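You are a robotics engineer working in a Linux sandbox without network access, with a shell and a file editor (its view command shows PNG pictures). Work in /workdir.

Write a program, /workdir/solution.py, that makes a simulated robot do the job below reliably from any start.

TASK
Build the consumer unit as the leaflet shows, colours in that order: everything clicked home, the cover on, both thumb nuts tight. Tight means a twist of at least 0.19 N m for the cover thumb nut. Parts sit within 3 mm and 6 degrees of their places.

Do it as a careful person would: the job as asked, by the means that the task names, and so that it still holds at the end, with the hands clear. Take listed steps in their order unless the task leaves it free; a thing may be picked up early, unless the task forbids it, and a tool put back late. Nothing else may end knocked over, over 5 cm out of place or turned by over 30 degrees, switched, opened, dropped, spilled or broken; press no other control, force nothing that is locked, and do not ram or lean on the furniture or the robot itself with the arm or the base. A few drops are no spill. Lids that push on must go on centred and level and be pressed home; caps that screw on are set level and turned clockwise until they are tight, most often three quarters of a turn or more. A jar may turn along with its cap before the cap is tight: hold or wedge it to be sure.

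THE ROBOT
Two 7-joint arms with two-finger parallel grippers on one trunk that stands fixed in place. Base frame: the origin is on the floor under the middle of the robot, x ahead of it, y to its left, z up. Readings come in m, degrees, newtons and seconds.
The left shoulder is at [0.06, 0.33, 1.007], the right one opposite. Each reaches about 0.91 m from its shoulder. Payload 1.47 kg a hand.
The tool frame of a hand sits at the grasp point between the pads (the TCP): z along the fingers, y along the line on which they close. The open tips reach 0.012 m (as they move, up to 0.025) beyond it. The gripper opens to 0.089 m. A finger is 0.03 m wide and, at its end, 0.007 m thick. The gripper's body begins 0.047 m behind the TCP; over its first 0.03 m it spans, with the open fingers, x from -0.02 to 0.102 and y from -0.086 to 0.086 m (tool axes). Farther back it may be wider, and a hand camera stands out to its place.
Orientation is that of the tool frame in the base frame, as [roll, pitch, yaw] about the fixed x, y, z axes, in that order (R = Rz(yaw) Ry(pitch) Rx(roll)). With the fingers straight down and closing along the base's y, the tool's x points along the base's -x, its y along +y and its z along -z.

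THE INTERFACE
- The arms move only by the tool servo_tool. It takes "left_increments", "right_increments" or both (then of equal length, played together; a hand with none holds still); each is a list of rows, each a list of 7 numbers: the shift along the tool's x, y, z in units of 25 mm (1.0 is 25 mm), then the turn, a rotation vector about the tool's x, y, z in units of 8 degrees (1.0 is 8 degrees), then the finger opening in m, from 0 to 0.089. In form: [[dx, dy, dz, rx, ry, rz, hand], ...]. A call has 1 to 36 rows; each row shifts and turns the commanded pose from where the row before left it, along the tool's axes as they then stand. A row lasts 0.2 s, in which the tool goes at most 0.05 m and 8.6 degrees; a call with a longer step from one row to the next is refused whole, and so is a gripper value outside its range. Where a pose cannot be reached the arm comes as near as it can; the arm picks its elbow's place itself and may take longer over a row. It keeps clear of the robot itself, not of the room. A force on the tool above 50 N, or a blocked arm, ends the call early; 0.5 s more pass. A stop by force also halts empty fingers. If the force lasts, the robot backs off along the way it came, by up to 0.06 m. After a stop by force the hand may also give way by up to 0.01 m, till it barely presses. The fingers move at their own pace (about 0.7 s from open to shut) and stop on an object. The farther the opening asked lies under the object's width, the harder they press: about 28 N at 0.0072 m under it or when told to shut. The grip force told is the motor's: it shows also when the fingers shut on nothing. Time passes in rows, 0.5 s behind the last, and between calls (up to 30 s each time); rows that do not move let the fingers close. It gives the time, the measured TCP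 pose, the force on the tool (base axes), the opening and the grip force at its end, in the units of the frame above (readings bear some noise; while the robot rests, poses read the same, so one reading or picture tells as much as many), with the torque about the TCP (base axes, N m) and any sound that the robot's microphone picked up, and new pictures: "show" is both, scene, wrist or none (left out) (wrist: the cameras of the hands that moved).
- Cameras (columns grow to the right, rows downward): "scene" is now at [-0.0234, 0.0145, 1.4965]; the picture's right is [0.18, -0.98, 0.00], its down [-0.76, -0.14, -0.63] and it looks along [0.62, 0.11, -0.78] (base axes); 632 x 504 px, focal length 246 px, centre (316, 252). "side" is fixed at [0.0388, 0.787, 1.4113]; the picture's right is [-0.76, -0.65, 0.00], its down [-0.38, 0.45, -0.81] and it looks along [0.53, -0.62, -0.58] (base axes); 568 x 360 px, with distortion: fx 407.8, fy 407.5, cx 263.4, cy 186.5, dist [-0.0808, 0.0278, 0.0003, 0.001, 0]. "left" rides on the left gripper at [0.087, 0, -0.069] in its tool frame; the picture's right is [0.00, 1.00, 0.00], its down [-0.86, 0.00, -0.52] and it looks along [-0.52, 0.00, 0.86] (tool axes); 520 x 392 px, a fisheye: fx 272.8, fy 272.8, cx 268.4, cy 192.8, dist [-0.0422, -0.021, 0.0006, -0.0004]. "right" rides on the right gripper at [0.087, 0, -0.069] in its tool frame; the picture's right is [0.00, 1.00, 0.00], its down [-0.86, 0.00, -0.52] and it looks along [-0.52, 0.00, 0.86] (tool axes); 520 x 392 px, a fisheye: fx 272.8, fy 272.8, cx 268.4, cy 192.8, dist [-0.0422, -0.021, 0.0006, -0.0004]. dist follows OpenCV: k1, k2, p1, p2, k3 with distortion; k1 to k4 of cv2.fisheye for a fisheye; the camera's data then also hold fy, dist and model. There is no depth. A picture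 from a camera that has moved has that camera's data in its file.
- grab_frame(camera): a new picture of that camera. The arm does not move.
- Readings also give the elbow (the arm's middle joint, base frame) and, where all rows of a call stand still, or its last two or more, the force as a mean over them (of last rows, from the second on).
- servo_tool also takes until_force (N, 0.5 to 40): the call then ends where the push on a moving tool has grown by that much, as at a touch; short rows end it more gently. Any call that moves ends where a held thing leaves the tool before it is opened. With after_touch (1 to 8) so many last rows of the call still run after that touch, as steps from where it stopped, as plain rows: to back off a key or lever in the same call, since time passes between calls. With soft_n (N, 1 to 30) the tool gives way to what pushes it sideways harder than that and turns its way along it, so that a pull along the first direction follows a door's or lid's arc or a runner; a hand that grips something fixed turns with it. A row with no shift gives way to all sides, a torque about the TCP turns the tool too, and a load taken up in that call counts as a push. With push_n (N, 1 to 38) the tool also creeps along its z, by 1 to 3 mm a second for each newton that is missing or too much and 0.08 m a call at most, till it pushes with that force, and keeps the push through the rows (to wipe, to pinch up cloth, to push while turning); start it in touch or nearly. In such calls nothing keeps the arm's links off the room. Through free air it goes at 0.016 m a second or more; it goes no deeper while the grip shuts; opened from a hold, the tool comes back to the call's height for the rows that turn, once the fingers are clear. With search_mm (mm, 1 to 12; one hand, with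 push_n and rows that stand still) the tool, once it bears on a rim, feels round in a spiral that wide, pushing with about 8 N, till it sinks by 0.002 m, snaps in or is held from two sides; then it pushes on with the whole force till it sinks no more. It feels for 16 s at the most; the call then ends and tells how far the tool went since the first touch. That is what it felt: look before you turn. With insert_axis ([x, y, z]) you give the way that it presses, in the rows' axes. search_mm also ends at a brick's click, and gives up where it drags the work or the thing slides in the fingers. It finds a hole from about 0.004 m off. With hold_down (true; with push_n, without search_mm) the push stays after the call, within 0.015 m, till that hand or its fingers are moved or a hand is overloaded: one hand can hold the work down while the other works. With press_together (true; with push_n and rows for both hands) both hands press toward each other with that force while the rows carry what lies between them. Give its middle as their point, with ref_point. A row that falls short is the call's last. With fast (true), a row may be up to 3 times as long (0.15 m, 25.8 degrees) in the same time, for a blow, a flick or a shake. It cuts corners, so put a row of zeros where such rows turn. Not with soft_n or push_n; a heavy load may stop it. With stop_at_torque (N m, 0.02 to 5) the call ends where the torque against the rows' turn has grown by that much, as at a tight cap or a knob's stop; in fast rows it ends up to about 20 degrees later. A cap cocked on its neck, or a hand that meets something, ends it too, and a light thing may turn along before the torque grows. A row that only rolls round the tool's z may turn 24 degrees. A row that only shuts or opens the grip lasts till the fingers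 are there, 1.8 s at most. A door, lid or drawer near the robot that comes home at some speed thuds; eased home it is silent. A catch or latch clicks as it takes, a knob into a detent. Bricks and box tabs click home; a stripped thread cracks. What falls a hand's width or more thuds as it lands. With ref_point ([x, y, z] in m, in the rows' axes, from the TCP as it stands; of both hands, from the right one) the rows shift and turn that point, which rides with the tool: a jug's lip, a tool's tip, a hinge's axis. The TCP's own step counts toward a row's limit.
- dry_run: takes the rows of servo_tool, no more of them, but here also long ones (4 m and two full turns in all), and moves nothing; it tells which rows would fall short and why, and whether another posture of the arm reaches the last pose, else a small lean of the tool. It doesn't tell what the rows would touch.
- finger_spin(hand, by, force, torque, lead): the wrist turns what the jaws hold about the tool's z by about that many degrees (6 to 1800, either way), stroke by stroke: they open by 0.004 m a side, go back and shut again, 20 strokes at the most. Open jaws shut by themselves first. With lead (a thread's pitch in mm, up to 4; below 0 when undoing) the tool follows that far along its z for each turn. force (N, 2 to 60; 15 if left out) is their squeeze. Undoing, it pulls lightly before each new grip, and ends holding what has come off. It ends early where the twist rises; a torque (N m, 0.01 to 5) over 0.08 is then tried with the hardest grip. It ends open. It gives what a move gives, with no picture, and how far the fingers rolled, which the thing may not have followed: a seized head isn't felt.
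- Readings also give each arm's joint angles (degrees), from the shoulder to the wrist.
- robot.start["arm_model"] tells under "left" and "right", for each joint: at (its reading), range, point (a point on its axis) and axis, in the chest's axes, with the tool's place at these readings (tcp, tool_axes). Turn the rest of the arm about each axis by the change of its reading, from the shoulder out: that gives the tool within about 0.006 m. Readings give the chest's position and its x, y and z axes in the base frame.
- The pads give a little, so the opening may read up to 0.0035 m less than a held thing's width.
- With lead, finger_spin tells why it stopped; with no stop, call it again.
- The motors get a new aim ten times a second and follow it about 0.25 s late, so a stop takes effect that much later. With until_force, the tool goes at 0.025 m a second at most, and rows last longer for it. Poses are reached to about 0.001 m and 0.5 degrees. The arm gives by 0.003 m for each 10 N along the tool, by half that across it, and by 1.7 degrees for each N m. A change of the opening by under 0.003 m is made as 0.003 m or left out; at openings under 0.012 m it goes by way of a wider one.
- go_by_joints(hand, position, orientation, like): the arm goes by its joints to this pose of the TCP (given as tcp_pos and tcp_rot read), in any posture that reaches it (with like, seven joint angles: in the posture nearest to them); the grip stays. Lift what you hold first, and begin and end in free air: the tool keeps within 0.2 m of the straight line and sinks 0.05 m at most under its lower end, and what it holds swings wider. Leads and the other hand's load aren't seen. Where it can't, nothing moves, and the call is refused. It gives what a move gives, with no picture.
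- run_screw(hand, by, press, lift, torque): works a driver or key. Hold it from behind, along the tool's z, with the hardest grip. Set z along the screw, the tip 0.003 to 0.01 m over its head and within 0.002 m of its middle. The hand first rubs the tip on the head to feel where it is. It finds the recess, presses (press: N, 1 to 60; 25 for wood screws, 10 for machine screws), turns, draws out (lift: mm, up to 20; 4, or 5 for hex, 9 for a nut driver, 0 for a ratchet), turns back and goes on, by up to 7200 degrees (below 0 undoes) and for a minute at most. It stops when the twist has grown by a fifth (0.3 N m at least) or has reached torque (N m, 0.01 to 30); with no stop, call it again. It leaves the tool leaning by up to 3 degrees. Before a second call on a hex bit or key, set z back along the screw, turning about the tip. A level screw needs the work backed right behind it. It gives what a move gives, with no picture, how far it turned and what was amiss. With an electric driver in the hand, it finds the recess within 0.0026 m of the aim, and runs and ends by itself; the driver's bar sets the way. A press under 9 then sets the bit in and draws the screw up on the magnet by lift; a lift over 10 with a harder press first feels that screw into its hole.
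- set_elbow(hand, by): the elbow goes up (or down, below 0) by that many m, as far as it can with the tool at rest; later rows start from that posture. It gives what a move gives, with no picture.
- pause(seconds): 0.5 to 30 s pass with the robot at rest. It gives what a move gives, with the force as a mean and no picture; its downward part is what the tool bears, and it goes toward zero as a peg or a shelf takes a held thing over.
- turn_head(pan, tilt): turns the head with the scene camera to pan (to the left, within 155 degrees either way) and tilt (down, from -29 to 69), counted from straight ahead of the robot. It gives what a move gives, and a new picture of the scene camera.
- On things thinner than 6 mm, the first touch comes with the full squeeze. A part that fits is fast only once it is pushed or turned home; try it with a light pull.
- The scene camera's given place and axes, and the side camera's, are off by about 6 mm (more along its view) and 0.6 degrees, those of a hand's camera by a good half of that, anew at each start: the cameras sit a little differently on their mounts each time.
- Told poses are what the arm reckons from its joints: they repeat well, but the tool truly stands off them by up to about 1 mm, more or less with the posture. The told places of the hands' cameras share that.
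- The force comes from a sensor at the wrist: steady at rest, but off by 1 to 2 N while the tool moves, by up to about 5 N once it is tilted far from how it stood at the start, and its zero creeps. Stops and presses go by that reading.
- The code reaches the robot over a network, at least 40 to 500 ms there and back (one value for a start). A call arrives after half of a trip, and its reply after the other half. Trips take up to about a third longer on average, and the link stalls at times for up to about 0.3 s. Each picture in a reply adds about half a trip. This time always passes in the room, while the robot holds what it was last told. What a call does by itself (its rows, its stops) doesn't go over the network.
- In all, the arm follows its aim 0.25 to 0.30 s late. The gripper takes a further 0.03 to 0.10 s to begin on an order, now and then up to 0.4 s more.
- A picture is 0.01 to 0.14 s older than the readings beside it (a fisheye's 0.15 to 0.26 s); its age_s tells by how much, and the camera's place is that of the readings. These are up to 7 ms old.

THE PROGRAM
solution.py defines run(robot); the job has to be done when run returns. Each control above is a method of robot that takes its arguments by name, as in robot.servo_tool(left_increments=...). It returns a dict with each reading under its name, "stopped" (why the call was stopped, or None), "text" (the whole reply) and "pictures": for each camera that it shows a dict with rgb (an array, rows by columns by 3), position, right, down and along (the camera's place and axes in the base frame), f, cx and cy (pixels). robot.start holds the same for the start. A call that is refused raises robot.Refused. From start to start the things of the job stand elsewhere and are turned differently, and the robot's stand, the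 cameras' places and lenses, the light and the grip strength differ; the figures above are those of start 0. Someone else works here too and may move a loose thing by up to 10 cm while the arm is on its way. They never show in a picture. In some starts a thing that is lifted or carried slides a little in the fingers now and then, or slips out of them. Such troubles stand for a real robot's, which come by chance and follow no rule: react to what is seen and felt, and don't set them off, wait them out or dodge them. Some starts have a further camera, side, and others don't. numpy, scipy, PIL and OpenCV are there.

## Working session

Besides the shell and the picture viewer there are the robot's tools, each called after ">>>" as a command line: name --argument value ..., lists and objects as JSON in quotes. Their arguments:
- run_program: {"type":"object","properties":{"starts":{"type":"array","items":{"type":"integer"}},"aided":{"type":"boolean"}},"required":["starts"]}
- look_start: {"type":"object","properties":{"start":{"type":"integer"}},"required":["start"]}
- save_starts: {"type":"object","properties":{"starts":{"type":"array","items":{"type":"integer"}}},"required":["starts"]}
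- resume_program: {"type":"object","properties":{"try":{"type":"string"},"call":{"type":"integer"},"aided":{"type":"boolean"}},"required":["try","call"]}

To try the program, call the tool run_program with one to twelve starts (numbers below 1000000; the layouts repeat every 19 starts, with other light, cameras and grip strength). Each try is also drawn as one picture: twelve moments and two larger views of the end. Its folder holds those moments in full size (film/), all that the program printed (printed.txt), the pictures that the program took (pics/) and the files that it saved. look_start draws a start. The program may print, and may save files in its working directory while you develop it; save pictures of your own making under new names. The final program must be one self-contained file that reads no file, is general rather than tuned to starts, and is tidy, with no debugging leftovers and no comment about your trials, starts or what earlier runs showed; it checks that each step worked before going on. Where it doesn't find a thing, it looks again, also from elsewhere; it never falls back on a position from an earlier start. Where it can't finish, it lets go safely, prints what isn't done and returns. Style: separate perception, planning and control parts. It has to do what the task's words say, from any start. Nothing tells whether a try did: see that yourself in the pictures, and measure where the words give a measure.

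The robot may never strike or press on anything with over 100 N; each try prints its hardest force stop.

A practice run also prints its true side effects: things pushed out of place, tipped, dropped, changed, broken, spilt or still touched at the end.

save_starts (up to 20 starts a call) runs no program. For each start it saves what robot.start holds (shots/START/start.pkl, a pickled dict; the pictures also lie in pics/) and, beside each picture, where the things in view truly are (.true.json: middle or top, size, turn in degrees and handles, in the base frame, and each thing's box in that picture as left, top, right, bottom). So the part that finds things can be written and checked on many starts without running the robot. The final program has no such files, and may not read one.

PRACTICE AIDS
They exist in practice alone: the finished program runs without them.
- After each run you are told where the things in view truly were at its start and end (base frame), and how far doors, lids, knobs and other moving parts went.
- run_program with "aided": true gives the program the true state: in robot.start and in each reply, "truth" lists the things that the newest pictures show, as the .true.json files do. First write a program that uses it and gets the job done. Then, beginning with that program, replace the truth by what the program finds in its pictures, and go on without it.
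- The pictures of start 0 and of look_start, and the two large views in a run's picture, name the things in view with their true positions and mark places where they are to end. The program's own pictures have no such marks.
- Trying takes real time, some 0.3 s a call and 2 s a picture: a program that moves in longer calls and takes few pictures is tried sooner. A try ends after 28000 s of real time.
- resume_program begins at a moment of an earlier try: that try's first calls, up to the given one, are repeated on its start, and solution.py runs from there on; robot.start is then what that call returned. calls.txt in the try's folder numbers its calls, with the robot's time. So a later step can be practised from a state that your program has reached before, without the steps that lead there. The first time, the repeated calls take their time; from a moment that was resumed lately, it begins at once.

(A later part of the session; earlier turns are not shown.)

```bash
cd /workdir && cat src/f_planning.py src/g_grasps.py
```

```text
# ======================================================================================================
# Planning: what the arms reach and what is in their way
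# ======================================================================================================

SHOULDERS = {'left': np.array([60.0, 330.0, 1007.0]), 'right': np.array([60.0, -330.0, 1007.0])}
PARKING = {side: shift(350, 1.1 * shoulder[1], 1070) @ turn(X, 180) for side, shoulder in SHOULDERS.items()}
JOINT_SIGNS = {'left': np.array([-1, 1, -1, 1, -1, 1, -1]), 'right': np.ones(7)}
JOINT_AXES = np.array([Z, Y, Z, Y, Z, Y, Z])
JOINT_STEPS = np.array([[0, 0, 0], [0, 0, 0], [0, 0, 0], [52.5, 0, 293], [-77.5, 0, 342.5], [0, 0, 0], [-76, 0, 0]])
JOINT_RANGES = np.array([[-170, 170], [-110, 112], [-170, 170], [0, 176], [-170, 170], [-90, 172], [-168, 168]])
UPPER_ARM, FOREARM, WRIST_OFFSET = np.linalg.norm(JOINT_STEPS[[3, 4, 6]], axis=1)
UPPER_ARM_KINK, FOREARM_KINK = np.arctan2(JOINT_STEPS[3:5, 0], JOINT_STEPS[3:5, 2])
FLANGE_BEHIND, LONGEST_SPAN, ARM_RADIUS = 246.8, UPPER_ARM + FOREARM - 6, 50.0
WIDEST_OPENING, HOVER, CLEARANCE = 89.0, 70.0, 16.0
BACK_OF_TABLE, WALL_GAP = 980.0, 85.0
GRIPPER_BODY = (box((-22, 37), 50, (-77, -47), BLACK), box(38, 50, (-150, -77), BLACK),
                box((38, 66), 12, (-125, -82), BLACK), box((66, 103), 18, (-100, -58), BLACK))


def link_poses(side, joints):
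    """For each row of joint angles: the poses of an arm's seven links and of its tool."""
    poses = [shift(*SHOULDERS[side])]
    for step, axis, angles in zip(JOINT_STEPS, JOINT_AXES, (joints * JOINT_SIGNS[side]).T):
        joint = np.tile(shift(*step), (len(joints), 1, 1))
        joint[:, :3, :3] = Rotation.from_rotvec(np.outer(angles, axis), degrees=True).as_matrix()
        poses.append(poses[-1] @ joint)
    return np.stack([*poses[1:], poses[-1] @ shift(z=FLANGE_BEHIND) @ turn(Z, 180)], 1)


def solve_joints(side, tool, joints):
    """The joint angles nearest to some given ones that put the tool at a pose; None if there are none."""
    for _ in range(30):
        links = link_poses(side, joints[None])[0]
        error = np.append((tool - links[7])[:3, 3], 3 * rotation_vector(tool @ invert(links[7])))
        if np.linalg.norm(error) < 0.5:
            return joints
        axes = (links[:7, :3, :3] @ JOINT_AXES[..., None])[..., 0] * JOINT_SIGNS[side][:, None]
        slopes = np.c_[np.radians(np.cross(axes, (links[7] - links[:7])[:, :3, 3])), 3 * axes].T
        change = slopes.T @ np.linalg.solve(slopes @ slopes.T + 0.05 * np.eye(6), error)
        joints = np.clip(joints + change * min(1, 10 / np.abs(change).max()), *JOINT_RANGES.T)
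    return None


def dot(a, b):
    return np.einsum('...i,...i', a, b)


def square_to(axes, vectors):
    """What is left of some vectors square to some axes."""
    return vectors - dot(vectors, axes)[..., None] * axes


class Posture:
    """Roughly how an arm stands, elbow up, with its tool at some poses."""

    def __init__(self, side, tools):
        self.side, self.tools, self.fingers = side, tools, tools[..., :3, 2]
        self.flange = tools[..., :3, 3] - FLANGE_BEHIND * self.fingers
        plain = self.outward = unit(square_to(self.fingers, (self.flange - SHOULDERS[side]) * [1, 1, 0]))
        for _ in range(2):
            bend = square_to(self.fingers, self.forearm())
            self.outward = unit(np.sign(dot(bend, plain))[..., None] * bend + 0.2 * plain)
        self.sideways = np.cross(self.outward, self.fingers)
        self.roll = np.degrees(np.arctan2(dot(tools[..., :3, 0], self.sideways), dot(tools[..., :3, 0], self.outward)))

    @property
    def span(self):
        """From the shoulder to the wrist."""
        return self.flange - WRIST_OFFSET * self.outward - SHOULDERS[self.side]

    def pitch(self, link, other):
        """The angle from the vertical to the span, and the angle between the span and one of the two long links."""
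        length = np.linalg.norm(self.span, axis=-1)
        corner = np.arccos(np.clip((link ** 2 + length ** 2 - other ** 2) / (2 * link * length), -1, 1))
        return np.arccos(self.span[..., 2] / length), corner

    def forearm(self):
        angle = sum(self.pitch(FOREARM, UPPER_ARM))[..., None] - FOREARM_KINK
        return np.sin(angle) * unit(self.span * [1, 1, 0]) + np.cos(angle) * Z

    def joints(self):
        """The joint angles for a single pose; None if it is out of reach."""
        forearm, level = self.forearm(), unit(np.cross(Z, self.span))
        shoulder = np.subtract(*self.pitch(UPPER_ARM, FOREARM)) - UPPER_ARM_KINK
        rough = np.degrees([np.arctan2(self.span[1], self.span[0]), shoulder, 0,
                            sum(self.pitch(FOREARM, UPPER_ARM)) - FOREARM_KINK - shoulder,
                            np.arctan2(np.cross(level, self.sideways) @ forearm, level @ self.sideways),
                            np.arctan2(np.cross(forearm, self.fingers) @ self.sideways, forearm @ self.fingers),
                            -np.radians(self.roll)])
        return solve_joints(self.side, self.tools, rough * JOINT_SIGNS[self.side])

    def cost(self):
        """How awkward each pose is; infinite if it, or a hover above it, is out of reach."""
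        span, parked = self.span, PARKING[self.side][:2, 3] * [1, -1]
        stretch = np.maximum(np.linalg.norm(span, axis=-1), np.linalg.norm(span + HOVER * Z, axis=-1))
        room = np.minimum(*(np.linalg.norm(p[..., :2] - parked, axis=-1) for p in (self.flange, self.tools[..., :3, 3])))
        cost = (np.maximum(stretch - LONGEST_SPAN + 39, 0) / 30) ** 2 + (np.maximum(np.abs(self.roll) - 100, 0) / 40) ** 2
        possible = (stretch < LONGEST_SPAN) & (stretch > 330) & (span[..., 0] > 150) & (np.abs(self.roll) < 155) & (room > 240)
        return np.where(possible, cost, np.inf)

    def wrist_points(self):
        return np.stack([self.span + SHOULDERS[self.side], self.flange, self.flange + 80 * self.fingers], -2)


def within_reach(side, tool, margin=0.0):
    """A tool pose, drawn towards the shoulder as far as need be."""
    for _ in range(200):
        span = Posture(side, tool).span
        if np.linalg.norm(span) < LONGEST_SPAN - margin:
            break
        tool = shift(*-2 * unit(span * [1, 1, 0])) @ tool
    return tool


def skin(solids, spacing, facing=lambda normal: True):
    """Points spread over those faces of some solids whose normals are wanted."""
    points = []
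    for solid in solids:
        lower, upper, half = solid.lower, solid.upper, len(solid.lower) // 2
        quads = [*zip(lower, np.roll(lower, -1, 0), np.roll(upper, -1, 0), upper), lower[::half // 2], upper[::half // 2]]
        for (a, b, c, d), normal in zip(quads, solid.normals):
            if facing(normal):
                u, v = grid(*(np.linspace(0, 1, 2 + int(np.linalg.norm(e - a) / spacing)) for e in (b, d))).T[..., None]
                points.append((1 - v) * (a + u * (b - a)) + v * (d + u * (c - d)))
    return np.unique(np.vstack(points).round(3), axis=0)


@lru_cache(maxsize=None)
def hand_points(opening):
    """Points on the fingers, and points on the rest of the gripper, in the tool frame."""
    def leading(normal):
        return abs(normal[1]) < 0.9 and normal[2] > -0.5
    solids = finger_shape(opening).solids
    return skin(solids[0:2] + solids[4:6], 3.5, leading), skin([*solids[2:4], *solids[6:8], *GRIPPER_BODY], 9, leading)


class Relief:
    """The heights of some things as seen from above, and of the walls round the table if it is given."""
    CORNER, SIZE = np.array([100.0, -900.0]), np.array([1100.0, 1800.0])

    def __init__(self, things, table=None):
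        self.slabs, self.maps = [], {}
        for solid, pose in ((solid, thing.pose) for thing in things for solid in thing.kind.shape.solids):
            lower, upper = carry(pose, solid.lower), carry(pose, solid.upper)
            shares = np.linspace(0, 1, 2 + int(np.linalg.norm(upper[0] - lower[0]) / 50) ** 2)
            rings = [lower + share * (upper - lower) for share in shares]
            self.slabs += [np.vstack(pair) for pair in zip(rings, rings[1:])]
        if table is not None:
            self.slabs += [box(*ranges, (0, 1500), TABLE).corners for ranges in
                           (((BACK_OF_TABLE, 1200), 900), ((100, 1200), (-900, table[:, 1].min() - WALL_GAP)))]
        self.slabs.sort(key=lambda slab: slab[:, 2].max())

    def heights(self, points, margin):
        """The greatest height within a margin round each point; zero where there is nothing."""
        cell = max(0.5, margin / 6)
        if margin not in self.maps:
            image = np.zeros((self.SIZE / cell).astype(int)[::-1], np.float32)
            for slab in self.slabs:
                hull = cv2.convexHull(((slab[:, :2] - self.CORNER) / cell * 16 - 8).astype(np.int32))
                cv2.fillConvexPoly(image, hull, slab[:, 2].max(), shift=4)
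                cv2.polylines(image, [hull], True, slab[:, 2].max(), max(1, round(2 * margin / cell) - 1), shift=4)
            self.maps[margin] = image
        image = self.maps[margin]
        columns, rows = (((points[..., i] - self.CORNER[i]) / cell).astype(int) for i in (0, 1))
        return image[rows.clip(0, len(image) - 1), columns.clip(0, image.shape[1] - 1)]

    def headroom(self, points, margin):
        """For each set of points, how far it could sink before it comes within a margin of anything."""
        return (points[..., 2] - self.heights(points, margin)).min(-1)

    def hand_cost(self, tools, openings):
        """How nearly the gripper at each pose meets something; infinite if it does."""
        fingers = np.vstack([hand_points(opening)[0] for opening in openings])
        cost = np.where(self.headroom(carry(tools, hand_points(max(openings))[1]), 6) > 4, 0, np.inf)
        for margin, above, penalty in ((1.0, 1.0, np.inf), (1.0, 2.3, 2.0), (2.5, 1.5, 0.6), (4.5, 1.5, 0.3)):
            open_ones = np.flatnonzero(np.isfinite(cost))
            cost[open_ones[self.headroom(carry(tools[open_ones], fingers), margin) < above]] += penalty
        return cost


def can_descend(side, tool):
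    """Whether an arm can come down to a pose from a hover above it."""
    joints = Posture(side, within_reach(side, raised(tool, HOVER))).joints()
    return joints is not None and solve_joints(side, tool, joints) is not None


class Airspace:
    """Finds ways through the air for an arm whose tool carries some points: its own and those of its load."""

    def __init__(self, side, relief, floor, load):
        self.side, self.relief, self.floor, self.load = side, relief, floor, load

    def lack(self, tools):
        """How much higher the tool would have to be to clear everything at all of some poses."""
        points = carry(tools, self.load)
        return CLEARANCE - min(self.relief.headroom(points, 12).min(), points[..., 2].min() - self.floor)

    def above(self, tool):
        """The lowest pose in free air above a pose."""
        return within_reach(self.side, raised(tool, np.clip(self.lack(tool), 0, 200)))

    def climb(self, tool, height):
        """Poses that lead from a pose up to a height."""
        rise = max(height - tool[2, 3], 0)
        return [within_reach(self.side, raised(tool, z)) for z in np.linspace(0, rise, 1 + int(np.ceil(rise / 35)))]

    def way_down(self, start, tool):
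        return self.climb(tool, start[2, 3])[::-1]

    def flight(self, joints, start, end):
        """Poses that lead up, the joint angles to swing across to, and poses that lead down from there."""
        height = min(start[2, 3], end[2, 3])
        while height < self.floor + 450:
            up, down = self.climb(start, height), self.climb(end, height)[::-1]
            first, last = solve_joints(self.side, up[-1], joints), Posture(self.side, down[0]).joints()
            if last is None:
                break
            links = link_poses(self.side, np.linspace(joints if first is None else first, last, 50))
            arm = np.stack([*links[:, 3:7, :3, 3].swapaxes(0, 1), *(carry(links[:, 7], -z * Z)[:, 0] for z in (170, 250))], 1)
            lack = max(self.lack(links[:, 7]), ARM_RADIUS - self.relief.headroom(arm, ARM_RADIUS).min())
            if lack < 4:
                return up[1:], last, down
            height += min(max(lack, 8), 60)
        return None


# ======================================================================================================
# Planning: grasps, and the steps that bring a part to its place
# ======================================================================================================

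PAD_HALF_WIDTH, PAD_LENGTH = 15.0, 30.0
APPROACH_ANGLES = [quarter + angle for quarter in range(0, 360, 90) for angle in (0, 10, 20, 30, 45, 60, 70, 80)]
YAWS = np.arange(0, 360, 15)
STEP_COST, STEEPEST_LEAN, STEEPEST_FINAL_LEAN, NUT_STROKE = 3.0, 61.0, 31.0, 90.0


@dataclass(eq=False)
class Grasp:
    """One grasp or, with arrays for its fields, many."""
    tool: np.ndarray    # the tool's pose in the part's frame
    width: float
    final: bool
    cost: float

    def __getitem__(self, index):
        return Grasp(self.tool[index], self.width[index], self.final[index], self.cost[index])


@dataclass(eq=False)
class Step:
    """One hand takes a part, which it regards as lying at one pose, and puts it at another."""
    side: str
    part: Thing
    grasp: Grasp
    source: np.ndarray
    target: np.ndarray
    final: bool
    cost: float     # of this step and those that are to follow


def opening_for(width):
    return min(width + 11, WIDEST_OPENING)


def lean_of(tools):
    return np.degrees(np.arccos(np.clip(-tools[..., 2, 2], -1, 1)))


def covering_grasps(kind):
    """The ways in which the pads can cover enough of a kind's holds, the best first."""
    batches = []
    for hold, angle in itertools.product(kind.holds, APPROACH_ANGLES):
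        low, high, across = np.array(hold.low, float), np.array(hold.high, float), np.eye(3)[hold.axis]
        middle, width = (low + high) / 2, float(across @ (high - low))
        along = turn(across, angle)[:3, :3] @ np.roll(across, 1)
        aside = np.cross(across, along)
        face = grid(*([0] if i == hold.axis else np.arange(low[i] + 0.5, high[i]) - middle[i] for i in range(3)))
        deep, wide = face @ along, face @ aside
        spots = grid(np.linspace(deep.max(), deep.min(), 13), np.linspace(-1, 1, 13) * max(wide.max(), 13))
        depth, offset = spots.T[..., None]
        covered = (np.abs(wide - offset) < PAD_HALF_WIDTH - 1.5) & (deep < depth - 1) & (deep > depth - PAD_LENGTH)
        area = np.maximum(covered.sum(1), 1)
        cost = hold.cost + 80 / area + 0.04 * np.linalg.norm(covered @ face, axis=1) / area + 0.01 * np.abs(spots[:, 1])
        for sign in (1, -1):
            tools = np.tile(pose_from([0, 0, 0], np.c_[sign * aside, sign * across, along]), (len(spots), 1, 1))
            tools[:, :3, 3] = middle + offset * aside + (depth - finger_reach(width)) * along
            batches.append([field[area > 20] for field in (tools, np.full(len(spots), width),
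                                                           np.full(len(spots), hold.final), cost)])
    grasps = Grasp(*map(np.concatenate, zip(*batches)))
    return grasps[np.argsort(grasps.cost)]


def handling_costs(kind, grasps, pose, level):
    """For each grasp of a lone part at a pose: the cost of taking it by that grasp, and of setting it down."""
    tools, own = pose @ grasps.tool, Relief([Thing(kind, pose)])
    tips = tools[:, 2, 3] + tools[:, 2, 2] * finger_reach(grasps.width) - PAD_HALF_WIDTH * np.abs(tools[:, 2, 0])
    gap = tips - (grasps.width / 2 + 12) * np.abs(tools[:, 2, 1]) - level
    clear = (lean_of(tools) < STEEPEST_LEAN) & (np.abs(tools[:, 2, 1]) < 0.35) & (gap > -3.5)
    for width in np.unique(grasps.width[clear]):
        some = np.flatnonzero(clear & (grasps.width == width))
        clear[some] = own.headroom(carry(tools[some], hand_points(width + 4)[0]), 1.0) > 0.8
        some = some[clear[some]]
        body = carry(tools[some], hand_points(opening_for(width))[1])
        clear[some] = (own.headroom(body, 2.5) > 3) & (body[..., 2].min(1) > level + 10)
    cost = np.where(clear, 0.5 * (lean_of(tools) / 30) ** 2, np.inf)
    return np.where(gap > 1.2, cost, np.inf), cost + 0.25 * np.maximum(1.2 - gap, 0)


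@lru_cache(maxsize=None)
def grasps_of(kind):
    """A kind's grasps, and their handling costs in each rest. Of grasps that are much alike only the best is kept."""
    grasps = covering_grasps(kind)
    costs = np.array([handling_costs(kind, grasps, shift(600, 0, 100) @ rest, 100) for rest in kind.rests])
    suits = np.isfinite(costs).reshape(-1, len(grasps.cost)).T
    patches = grasps.tool[:, :3, 3] // np.where(grasps.final[:, None], [4, 4, 1.5], 10)
    traits = np.c_[suits, patches, grasps.width, grasps.tool[:, :3, :3].reshape(-1, 9).round(2) + 0.0]
    kept = np.unique(traits, axis=0, return_index=True)[1]
    kept = kept[suits[kept, ::2].any(1)]
    return grasps[kept], costs[..., kept]


def alike(kind, pose):
    """The poses in which a part looks the same as at this one."""
    return np.array([pose @ turn(Z, yaw) for yaw in (range(0, 360, kind.symmetry) if kind.symmetry else YAWS)])


def cheapest_chain(take, put, nodes, ends):
    """The cheapest steps from node 0 to one of the end nodes, as (row taken at, column, row put at), and their cost.

    take and put hold the costs of each grasp (column) at each pose (row); poses that look alike share a node.
    """
    remaining = np.full(nodes.max() + 1, np.inf, np.float32)
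    remaining[ends] = 0
    onward = (put + remaining[nodes, None]).min(0)
    for _ in range(4):
        np.minimum.at(remaining, nodes, (take + onward).min(1) + STEP_COST)
        onward = (put + remaining[nodes, None]).min(0)
    chain, node = [], 0
    while 0 < remaining[node] < np.inf:
        rows = np.flatnonzero(nodes == node)
        row, column = divmod((take[rows] + onward).argmin(), len(onward))
        target = (put[:, column] + remaining[nodes]).argmin()
        chain.append((rows[row], column, target))
        node = nodes[target]
    return chain, remaining[0]


class Planner:
    """Plans for one part: straight to its place, or by way of free spots where it is turned or changes hands.

    Its tables, take and put, have a row for each pose of the part and a column for each hand and grasp.
    """

    def __init__(self, scene, part, banned=(), ignored=()):
        self.scene, self.part, self.kind, self.banned = scene, part, part.kind, banned
        self.relief = Relief(scene.known(part, *ignored), scene.table)
        self.grasps, self.resting = grasps_of(self.kind)
        self.poses = alike(self.kind, part.pose)
        taking = handling_costs(self.kind, self.grasps, part.pose, scene.level)[0]
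        self.take = self.table(self.poses, taking + self.grasps.cost)
        self.put, self.nodes = self.take + np.inf, np.zeros(len(self.poses), int)

    def reaching(self, poses, usable):
        """The table of the costs of the arms' postures, for the usable grasps."""
        table = np.full((len(poses), len(SHOULDERS), len(usable)), np.inf, np.float32)
        tools = poses[:, None] @ self.grasps.tool[usable]
        for index, side in enumerate(SHOULDERS):
            posture = Posture(side, tools)
            wrist = posture.wrist_points()
            room = np.minimum(self.relief.headroom(wrist, ARM_RADIUS), wrist[..., 2].min(-1) - self.scene.level - 10)
            table[:, index, usable] = np.where(room > ARM_RADIUS, posture.cost(), np.inf)
        return table.reshape(len(poses), -1)

    def crowding(self, pose, row):
        """The cost of what stands near the gripper, for each column that is still possible in a row."""
        tools, possible = pose @ self.grasps.tool, np.isfinite(row).reshape(2, -1).any(0)
        cost = np.zeros(len(tools), np.float32)
        for width in np.unique(self.grasps.width[possible]):
            some = np.flatnonzero(possible & (self.grasps.width == width))
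            cost[some] = self.relief.hand_cost(tools[some], (width, opening_for(width)))
        for tool in self.banned:
            cost[np.linalg.norm((tools - tool)[:, :3] * [40, 40, 40, 1], axis=(1, 2)) < 12] = np.inf
        return np.tile(cost, 2)

    def table(self, poses, costs):
        table = self.reaching(poses, np.isfinite(costs)) + np.tile(costs, 2).astype(np.float32)
        return table + np.array([self.crowding(pose, row) for pose, row in zip(poses, table)])

    def goal_table(self, goals):
        lean = lean_of(goals[0] @ self.grasps.tool)
        final = self.grasps.final & (lean < STEEPEST_FINAL_LEAN)
        table = self.table(goals, np.where(final, self.resting[0, 0] + lean / 7, np.inf))
        swing = round(NUT_STROKE / 2 / YAWS[1]) if self.kind is NUT else 0
        return np.max([np.roll(table, step, 0) for step in range(-swing, swing + 1)], 0)

    def free_spots(self, rest):
        """Poses in one rest on free parts of the table, with a cost for how cramped each is."""
        scene, step = self.scene, 5
        xs, ys = np.arange(WORK_AREA[0, 0], 800, step), np.arange(*WORK_AREA[:, 1], step)
        spots = grid(xs, ys)
        on_table = np.zeros((len(xs), len(ys)), np.uint8)
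        cv2.fillConvexPoly(on_table, ((scene.table - WORK_AREA[0]) / step)[:, ::-1].astype(np.int32), 1)
        free = on_table * (self.relief.heights(spots, 4.5) == 0).reshape(on_table.shape)
        room = cv2.distanceTransform(np.pad(free, ((1, 0), (1, 1))), cv2.DIST_L2, 5)[1:, 1:-1] * step
        blocks = (spots // 90) @ [1, 100]
        roomiest = [np.where(blocks == block, room.ravel(), 0).argmax() for block in np.unique(blocks)]
        places = np.array([shift(*spots[index], scene.level) for index in roomiest])
        poses = (places[:, None] @ alike(GROMMET, np.eye(4)) @ self.kind.rests[rest]).reshape(-1, 4, 4)
        outline = carry(poses, self.kind.shape.edge_samples(10)[0])[..., :2]
        gaps = sample(room, ((outline - WORK_AREA[0]) / step)[..., ::-1]).min(1)
        return poses[gaps > 18], 25 / gaps[gaps > 18]

    def add_free_spots(self, goal):
        """Adds rows for free spots on the table, as yet without the cost of what stands near them."""
        for rest in {0, self.part.rest}:
            (spots, cramp), (taking, putting) = self.free_spots(rest), self.resting[rest]
            reaching = self.reaching(spots, np.isfinite(putting))
            detour = sum(np.linalg.norm((spots - end)[:, :2, 3], axis=1) for end in (self.part.pose, goal))
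            looks = spots.reshape(-1, 16) if self.kind.symmetry else spots[:, :2, 3].round()
            self.add_rows(spots, reaching + np.tile(taking + self.grasps.cost, 2),
                          reaching + np.tile(putting, 2) + (cramp + detour / 500)[:, None],
                          np.unique(looks, axis=0, return_inverse=True)[1].ravel())

    def add_rows(self, poses, take, put, nodes):
        self.poses, self.nodes = np.vstack([self.poses, poses]), np.append(self.nodes, self.nodes.max() + 1 + nodes)
        self.take, self.put = np.vstack([self.take, take], dtype='f'), np.vstack([self.put, put], dtype='f')

    def step(self, source, column, target, cost):
        side, grasp = divmod(column, len(self.grasps.cost))
        return Step(list(SHOULDERS)[side], self.part, self.grasps[grasp], self.poses[source], self.poses[target],
                    False, cost)

    def workable_chain(self, ends, exact):
        """The cheapest chain of steps that stands a closer look; exact holds the rows that have had one."""
        while True:
            chain, cost = cheapest_chain(self.take, self.put, self.nodes, ends)
            doubtful = {row for link in chain for row in link[::2]} - exact
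            for row in doubtful:
                crowding = self.crowding(self.poses[row], self.put[row])
                self.take[row], self.put[row] = self.take[row] + crowding, self.put[row] + crowding
            exact |= doubtful
            steps, workable = [self.step(*link, cost) for link in chain], not doubtful
            for (source, column, target), step in zip(chain, steps) if workable else ():
                for table, row in ((self.take, source), (self.put, target)):
                    if not can_descend(step.side, self.poses[row] @ step.grasp.tool):
                        table[row, column], workable = np.inf, False
            if workable:
                return steps

    def next_step(self, goal, aside=False):
        """The first step towards a goal pose, or just out of the way; None if there is no way."""
        if not np.isfinite(self.take).any():
            return None
        if not aside:
            goals = alike(self.kind, goal)
            put = self.goal_table(goals)
            self.add_rows(goals, put + np.inf, put, np.zeros(len(goals), int))
        exact = set(range(len(self.poses)))
        steps = [] if aside else self.workable_chain([1], exact)
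        if not steps or steps[0].cost > 2 * STEP_COST + 1:
            self.add_free_spots(goal)
            far = np.linalg.norm((self.poses - goal)[:, :2, 3], axis=1) > 180
            steps = self.workable_chain(self.nodes[far] if aside else [1], exact)
        if steps:
            steps[0].final = not aside and len(steps) == 1
            return steps[0]
        return None


def choose_step(scene, kind, goal, banned):
    """The best step for the loose parts of a kind. If none can be got at, a step that clears a neighbour away."""
    def cheapest(steps):
        return min(filter(None, steps), key=lambda step: step.cost, default=None)

    parts = [part for part in scene.loose(kind) if part.pose is not None]
    step = cheapest(Planner(scene, part, banned).next_step(goal) for part in parts)
    for part in parts if step is None else ():
        others = [other for other in scene.loose() if other.pose is not None and other is not part]
        others.sort(key=lambda other: np.linalg.norm(other.centre - part.centre) - other.kind.shape.radius)
        for ignored in (*([other] for other in others[:4]), others[:2], others[:3], others[:5]):
            if Planner(scene, part, banned, ignored).next_step(goal):
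                step = cheapest(Planner(scene, other, banned).next_step(part.pose, aside=True) for other in ignored)
                if step:
                    return step
    return step
```

```bash
cd /workdir && cat src/e_scene.py src/d_search.py
```

```text
# ======================================================================================================
# Perception: what is believed of the whole table
# ======================================================================================================

USUAL_TABLE_HEIGHT = 740.0
SEARCH_ORDER = (*reversed(MODULES), NEUTRAL_BAR, EARTH_BAR, NUT, GROMMET, BLANK)    # what hides others first


def showing(views, thing):
    """The views that show a good part of a large thing."""
    probes = carry(thing.pose, np.array([[x, y, 0] for x in (-60, 60) for y in (0, 60)]))
    return [view for view in views if view.shows(view.pixels(probes)).sum() >= 2]


class Scene:
    """The table, the base, the leaflet and the parts. A thing's pose is None while it is not known."""

    def __init__(self):
        self.level = USUAL_TABLE_HEIGHT
        self.table = None
        self.base, self.leaflet = Thing(BASE), Thing(LEAFLET)
        self.parts = [Thing(kind) for kind, _ in BUILD]
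        self.lost = {}      # the things that have to be looked for, each with where it was last

    def known(self, *left_out):
        things = (self.base, self.leaflet, *self.parts)
        return [thing for thing in things if thing.pose is not None and thing not in left_out]

    def loose(self, kind=None):
        return [part for part in self.parts if not part.fitted and kind in (None, part.kind)]

    def find_base(self, views):
        """Finds the base roughly, with cameras whose mounts are not yet known."""
        score, pose = Search(views, [], self.level).find_large(BASE)
        self.base.pose = pose if score > 0.15 else None
        return self.base.pose is not None

    def calibrate(self, views):
        """Finds the cameras' mounts, the table's height and the base's pose from many views of the base."""
        base, poses = self.base, []

        def adjust(camera, stages, height_spread):
            mount, start = camera.mount, base.pose

            def apply(values):
                camera.mount = mount @ nudge(values[:6])
                base.pose = shift(*values[6:9]) @ spun(start, values[9])

            own = showing([view for view in views if view.camera is camera], base)
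            contours = fit(base, own, [], apply, [4, 4, 4, 0.5, 0.5, 0.5, 20, 20, height_spread, 5], stages)
            return support(contours, base.pose)[0]

        cameras = list({id(view.camera): view.camera for view in views}.values())
        for camera in cameras:
            adjust(camera, COARSE[:1] * 2 + COARSE * 2 + FINE, 10)
            poses.append(base.pose)
        seen_level = np.mean([pose[2, 3] for pose in poses])
        if abs(seen_level - self.level) > 5:
            self.level = seen_level
        shares = []
        for index, camera in enumerate(cameras):
            base.pose = shift(z=self.level - poses[index][2, 3]) @ poses[index]
            shares.append(adjust(camera, COARSE[1:] + FINE * 2, 1e-4))
            poses[index] = base.pose
        base.pose = pose_from(np.mean(poses, 0)[:3, 3], np.mean(poses, 0)[:3, :3])
        return min(shares) > 0.55

    def find_missing(self, views, area=WORK_AREA):
        """Looks for every thing whose pose is not known."""
        search = Search(views, self.known(), self.level)
        for thing in (*(part for part in self.parts if part.kind is COVER), self.leaflet):
            if thing.pose is None:
                score, thing.pose = search.find_large(thing.kind, area)
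                if score * fit_standing(thing, showing(views, thing), search.known, COARSE[:1] + COARSE + FINE)[0] > 0.15:
                    search.add(thing)
                else:
                    thing.pose = None
        for part in (part for kind in SEARCH_ORDER for part in self.parts if part.kind is kind):
            if part.pose is None:
                score, pose = search.find_small(part.kind, area)
                if score > 0.15:
                    part.pose = pose
                    search.add(part)
        if self.table is None:
            self.table = search.table_outline()

    def lose(self, thing):
        self.lost[thing], thing.pose = thing.centre[:2], None

    def check(self, view, thing):
        """Refits a thing that should be in a view, and notes whatever is no longer where it was."""
        share, count = fit_standing(thing, [view], self.known(thing), COARSE[1:] + FINE)
        if share < 0.55 or count < 12:
            self.lose(thing)
        self.forget_gone([view])

    def forget_gone(self, views):
        for view in views:
            for thing in self.gone(view):
                self.lose(thing)

    def track_base(self, view):
        """Refits the base as the arm now reckons it; keeps the old pose if too little of it shows."""
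        base, start = self.base, self.base.pose
        others = [thing for thing in self.known(base) if not thing.fitted]
        whole = Thing(Kind('unit', Shape([solid.moved(invert(start) @ thing.pose) for thing in self.known(*others)
                                          for solid in thing.kind.shape.solids])), start)
        share, count = fit_standing(whole, [view], others, FINE, spread=(0.5, 0.5, 0.05))
        if share > 0.6 and count > 60 and apart(start, whole.pose)[0] < 3:
            for thing in self.known(*others):
                thing.pose = whole.pose @ invert(start) @ thing.pose

    def track_in_hand(self, thing, view, grasp):
        """The tool's pose in a held part's frame: as planned, unless a view shows that the part has slid."""
        tip = shift(z=finger_reach(grasp.width) - 5)

        def apply(values):
            thing.pose = view.tool @ tip @ nudge(values) @ invert(grasp.tool @ tip)

        twist = 0.5 if thing.kind.symmetry else 1e-3
        contours = fit(thing, [view], self.known(thing), apply, [3, 0.3, 3, 0.5, 3, twist], COARSE * 2 + FINE)
        share, count = support(contours, thing.pose)
        seen = invert(thing.pose) @ view.tool
        log('   inhand', delta(grasp.tool, seen), round(share, 2), count)
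        return seen if share > 0.5 and count >= 10 and max(apart(seen, grasp.tool)) > 2 else grasp.tool

    def gone(self, view):
        """The loose things that a view should show plainly, but does not."""
        missing = []
        for thing in (part for part in self.loose() if part.pose is not None):
            offset = view.eye - thing.centre
            if offset[2] > 0.55 * np.linalg.norm(offset) and view.shows(view.pixels(thing.centre)):
                contour = Contour(view, thing, self.known(thing))
                pixels, normals, _ = contour.project(thing.pose)
                seen = contour.by_colour(pixels, normals, 5)[1][contour.contrasting] > 0.2
                if len(seen) > 25 and seen.mean() < 0.3:
                    missing.append(thing)
        return missing


# ======================================================================================================
# Perception: finding things
# ======================================================================================================

WORK_AREA = np.array([[330.0, -680.0], [1010.0, 720.0]])


@lru_cache(maxsize=None)
def template(kind, rest):
    """What a kind looks like from above: layers of (height, colour, points), and points round its foot."""
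    shape = Shape([solid.moved(kind.rests[rest]) for solid in kind.shape.solids])
    spacing, gap = max(1.5, shape.radius / 40), max(4.0, shape.radius / 12)
    low, high = shape.corners.min(0) - 2 * gap, shape.corners.max(0) + 2 * gap
    xs, ys = (np.arange(low[i], high[i], spacing) for i in (0, 1))
    spots, sky = grid(xs, ys), 1e5 * Z
    rays = unit(np.c_[spots, np.zeros(len(spots))] - sky)
    depth, colour, _ = shape.cast(sky, rays)
    covered = np.isfinite(depth)
    height = (sky + rays * np.where(covered, depth, 0)[:, None])[:, 2]
    band = np.round(height / max(5, shape.radius / 10))
    layers = []
    for key in np.unique(np.c_[band, colour][covered], axis=0):
        members = covered & (band == key[0]) & (colour == key[1])
        if members.sum() > 5 and height[members].mean() < 100:
            layers.append((height[members].mean(), int(key[1]), spots[members]))
    outside = cv2.distanceTransform((~covered).reshape(len(xs), -1).astype(np.uint8), cv2.DIST_L2, 3) * spacing
    return layers, spots[(outside.ravel() > gap) & (outside.ravel() < 2 * gap)]


def best_views(views, point, count):
    """The views that show a point most plainly."""
    def merit(view):
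        offset = view.eye - point
        around = point + np.array([[0, 0, 0], [25, 0, 0], [-25, 0, 0], [0, 25, 0], [0, -25, 0]])
        return view.shows(view.pixels(around)).mean() * offset[2] / np.linalg.norm(offset) ** 2.5
    return [view for view in sorted(views, key=merit, reverse=True)[:count] if merit(view) > 0]


class Search:
    """Looks in some views for things that those known so far do not explain."""

    def __init__(self, views, known, level):
        self.views, self.known, self.level = views, [], level
        self.depth, self.explained = {}, {}
        for view in views:
            self.depth[view] = np.full(view.clear[::2, ::2].shape, 1e4, np.float32)
            self.explained[view] = likeness(colour_features(view.rgb), TABLE).astype(np.float32)
        for thing in known:
            self.add(thing)

    def add(self, thing):
        self.known.append(thing)
        for view in self.views:
            depth = self.depth[view]
            pixels = grid(*map(np.arange, depth.shape))[:, ::-1] * 2 + 0.5
            distance = thing.cast(view.eye, view.rays(pixels))[0].reshape(depth.shape)
            np.minimum(depth, distance, out=depth, casting='unsafe')
            grown = cv2.dilate(np.isfinite(distance).astype(np.uint8), np.ones((3, 3), np.uint8))
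            covered = cv2.resize(grown, view.clear.shape[::-1], interpolation=cv2.INTER_NEAREST) > 0
            features = colour_features(view.rgb[covered])
            colours = {solid.colour for solid in thing.kind.shape.solids}
            fits = np.max([likeness(features, colour) for colour in colours], 0)
            self.explained[view][covered] = np.maximum(self.explained[view][covered], fits)

    def looks(self, views, points):
        """For each view: the pixels of some points, and how plainly it shows them (zero if hidden)."""
        for view in views:
            offset, pixels = view.eye - points, view.pixels(points)
            distance = np.linalg.norm(offset, axis=1)
            plain = view.shows(pixels) & (distance < sample(self.depth[view], (pixels - 0.5) / 2) + 4)
            yield view, pixels, plain * (np.maximum(offset[:, 2], 0) / distance) ** 3 * (300 / distance) ** 2

    def evidence(self, views, points, colour):
        """How much better a colour at each point explains the views than what is known, from -1 to 1."""
        total, weight = np.zeros(len(points)), np.full(len(points), 0.1)
        for view, pixels, plain in self.looks(views, points):
            seen = plain > 0
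            gain = likeness(view.features(pixels[seen]), colour, True) - sample(self.explained[view], pixels[seen])
            total[seen] += plain[seen] * gain
            weight += plain
        return total / weight

    def vacancy(self, views, points):
        """How surely some view sees past each point, from 0 to 1; a half where none shows it."""
        best, seen = np.zeros(len(points)), np.zeros(len(points), bool)
        for view, pixels, plain in self.looks(views, points):
            best = np.maximum(best, (plain > 0) * sample(self.explained[view], pixels))
            seen |= plain > 0
        return np.where(seen, best, 0.5)

    def lattice(self, area, step):
        xs, ys = (np.arange(area[0][i], area[1][i], step) for i in (0, 1))
        return grid(xs, ys), (len(xs), len(ys))

    def table_outline(self):
        """The corners of the convex region that has the table's colour."""
        spots, size = self.lattice(WORK_AREA + [[-60, -150], [0, 150]], 4)
        total, weight = np.zeros(len(spots)), np.full(len(spots), 1e-3)
        for view, pixels, plain in self.looks(self.views, np.c_[spots, np.full(len(spots), self.level)]):
            total += plain * likeness(view.features(pixels), TABLE)
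            weight += plain
        brown = (total / weight > 0.6).reshape(size).astype(np.uint8)
        brown = cv2.morphologyEx(brown, cv2.MORPH_OPEN, np.ones((9, 9), np.uint8))
        _, labels, stats, _ = cv2.connectedComponentsWithStats(brown)
        large = (stats[labels, cv2.CC_STAT_AREA] > 1500) & (brown > 0)
        return cv2.convexHull(spots[large.ravel()].astype(np.float32))[:, 0]

    def seeds(self, kind, rest, area, count):
        """Places where a kind's telling colour shows up unexplained at the right height."""
        height, colour, _ = max(template(kind, rest)[0], key=lambda layer: (layer[1] != WHITE, len(layer[2])))
        spots, size = self.lattice(area, 4)
        points = np.c_[spots, np.full(len(spots), self.level + height)]
        gain = np.maximum(self.evidence(self.views, points, colour), 0).reshape(size)
        spot = cv2.GaussianBlur(gain, (0, 0), 1.3) - 1.2 * cv2.GaussianBlur(gain, (0, 0), 8)
        peaks = np.flatnonzero((spot == cv2.dilate(spot, np.ones((11, 11)))) & (spot > 0.08))
        peaks = peaks[np.argsort(-spot.flat[peaks])[:count]]
        return [(spot.flat[peak], spots[peak]) for peak in peaks]

    def match(self, kind, rest, area, views):
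        """The best pose of a kind in one of its rests with its middle in an area, and the score of that."""
        layers, foot = template(kind, rest)
        step = max(2.0, kind.shape.radius / 25)
        half = int(np.linalg.norm(foot, axis=1).max() / step) + 1
        spots, size = self.lattice(area + np.array([[-half * step], [half * step]]), step)
        shares = np.sqrt([len(points) for _, _, points in layers])
        terms = [(self.evidence(views, np.c_[spots, np.full(len(spots), self.level + height)], colour), points, share)
                 for (height, colour, points), share in zip(layers, shares / shares.sum())]
        terms.append((self.vacancy(views, np.c_[spots, np.full(len(spots), self.level)]) - 1, foot, 0.6))
        best = (-np.inf, None)
        for yaw in np.arange(0, 360 if rest else kind.symmetry or 1, 80 / half):
            score, turned = 0, turn(Z, yaw)[:2, :2]
            for values, points, share in terms:
                kernel = np.zeros((2 * half + 1,) * 2, np.float32)
                np.add.at(kernel, tuple(np.round(points @ turned.T / step + half).astype(int).T), share / len(points))
                score = score + cv2.matchTemplate(values.reshape(size).astype(np.float32), kernel, cv2.TM_CCORR)
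            if score.max() > best[0]:
                place = area[0] + step * np.array(np.unravel_index(score.argmax(), score.shape))
                best = score.max(), shift(*place, self.level) @ turn(Z, yaw) @ kind.rests[rest]
        return best

    def find_large(self, kind, area=WORK_AREA):
        """The likeliest pose of a large thing anywhere in an area, and its score."""
        return self.match(kind, 0, area, self.views)

    def find_small(self, kind, area=WORK_AREA):
        """The likeliest pose of a small part in an area that the edges bear out, and its score."""
        candidates = []
        seeds = [(strength, rest, spot) for rest in range(len(kind.rests))
                 for strength, spot in self.seeds(kind, rest, area, 5)]
        for strength, rest, spot in sorted(seeds, key=lambda seed: -seed[0]):
            if candidates and max(c[0] for c in candidates) > 0.6 and strength < 0.6 * max(s[0] for s in seeds):
                break
            views = best_views(self.views, np.append(spot, self.level + 20), 5)
            slack = 0.6 * kind.shape.radius
            candidates.append((*self.match(kind, rest, np.array([spot - slack, spot + slack]), views), views))
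        best = (0, None)
        for score, pose, views in sorted(candidates, key=lambda c: -c[0])[:4]:
            if score > max(best[0], 0.1):
                thing = Thing(kind, pose)
                share, count = fit_standing(thing, views[:4], self.known, COARSE[2:] * 2 + FINE)
                if count > 10 and score * share > best[0]:
                    best = score * share, thing.pose
        return best
```

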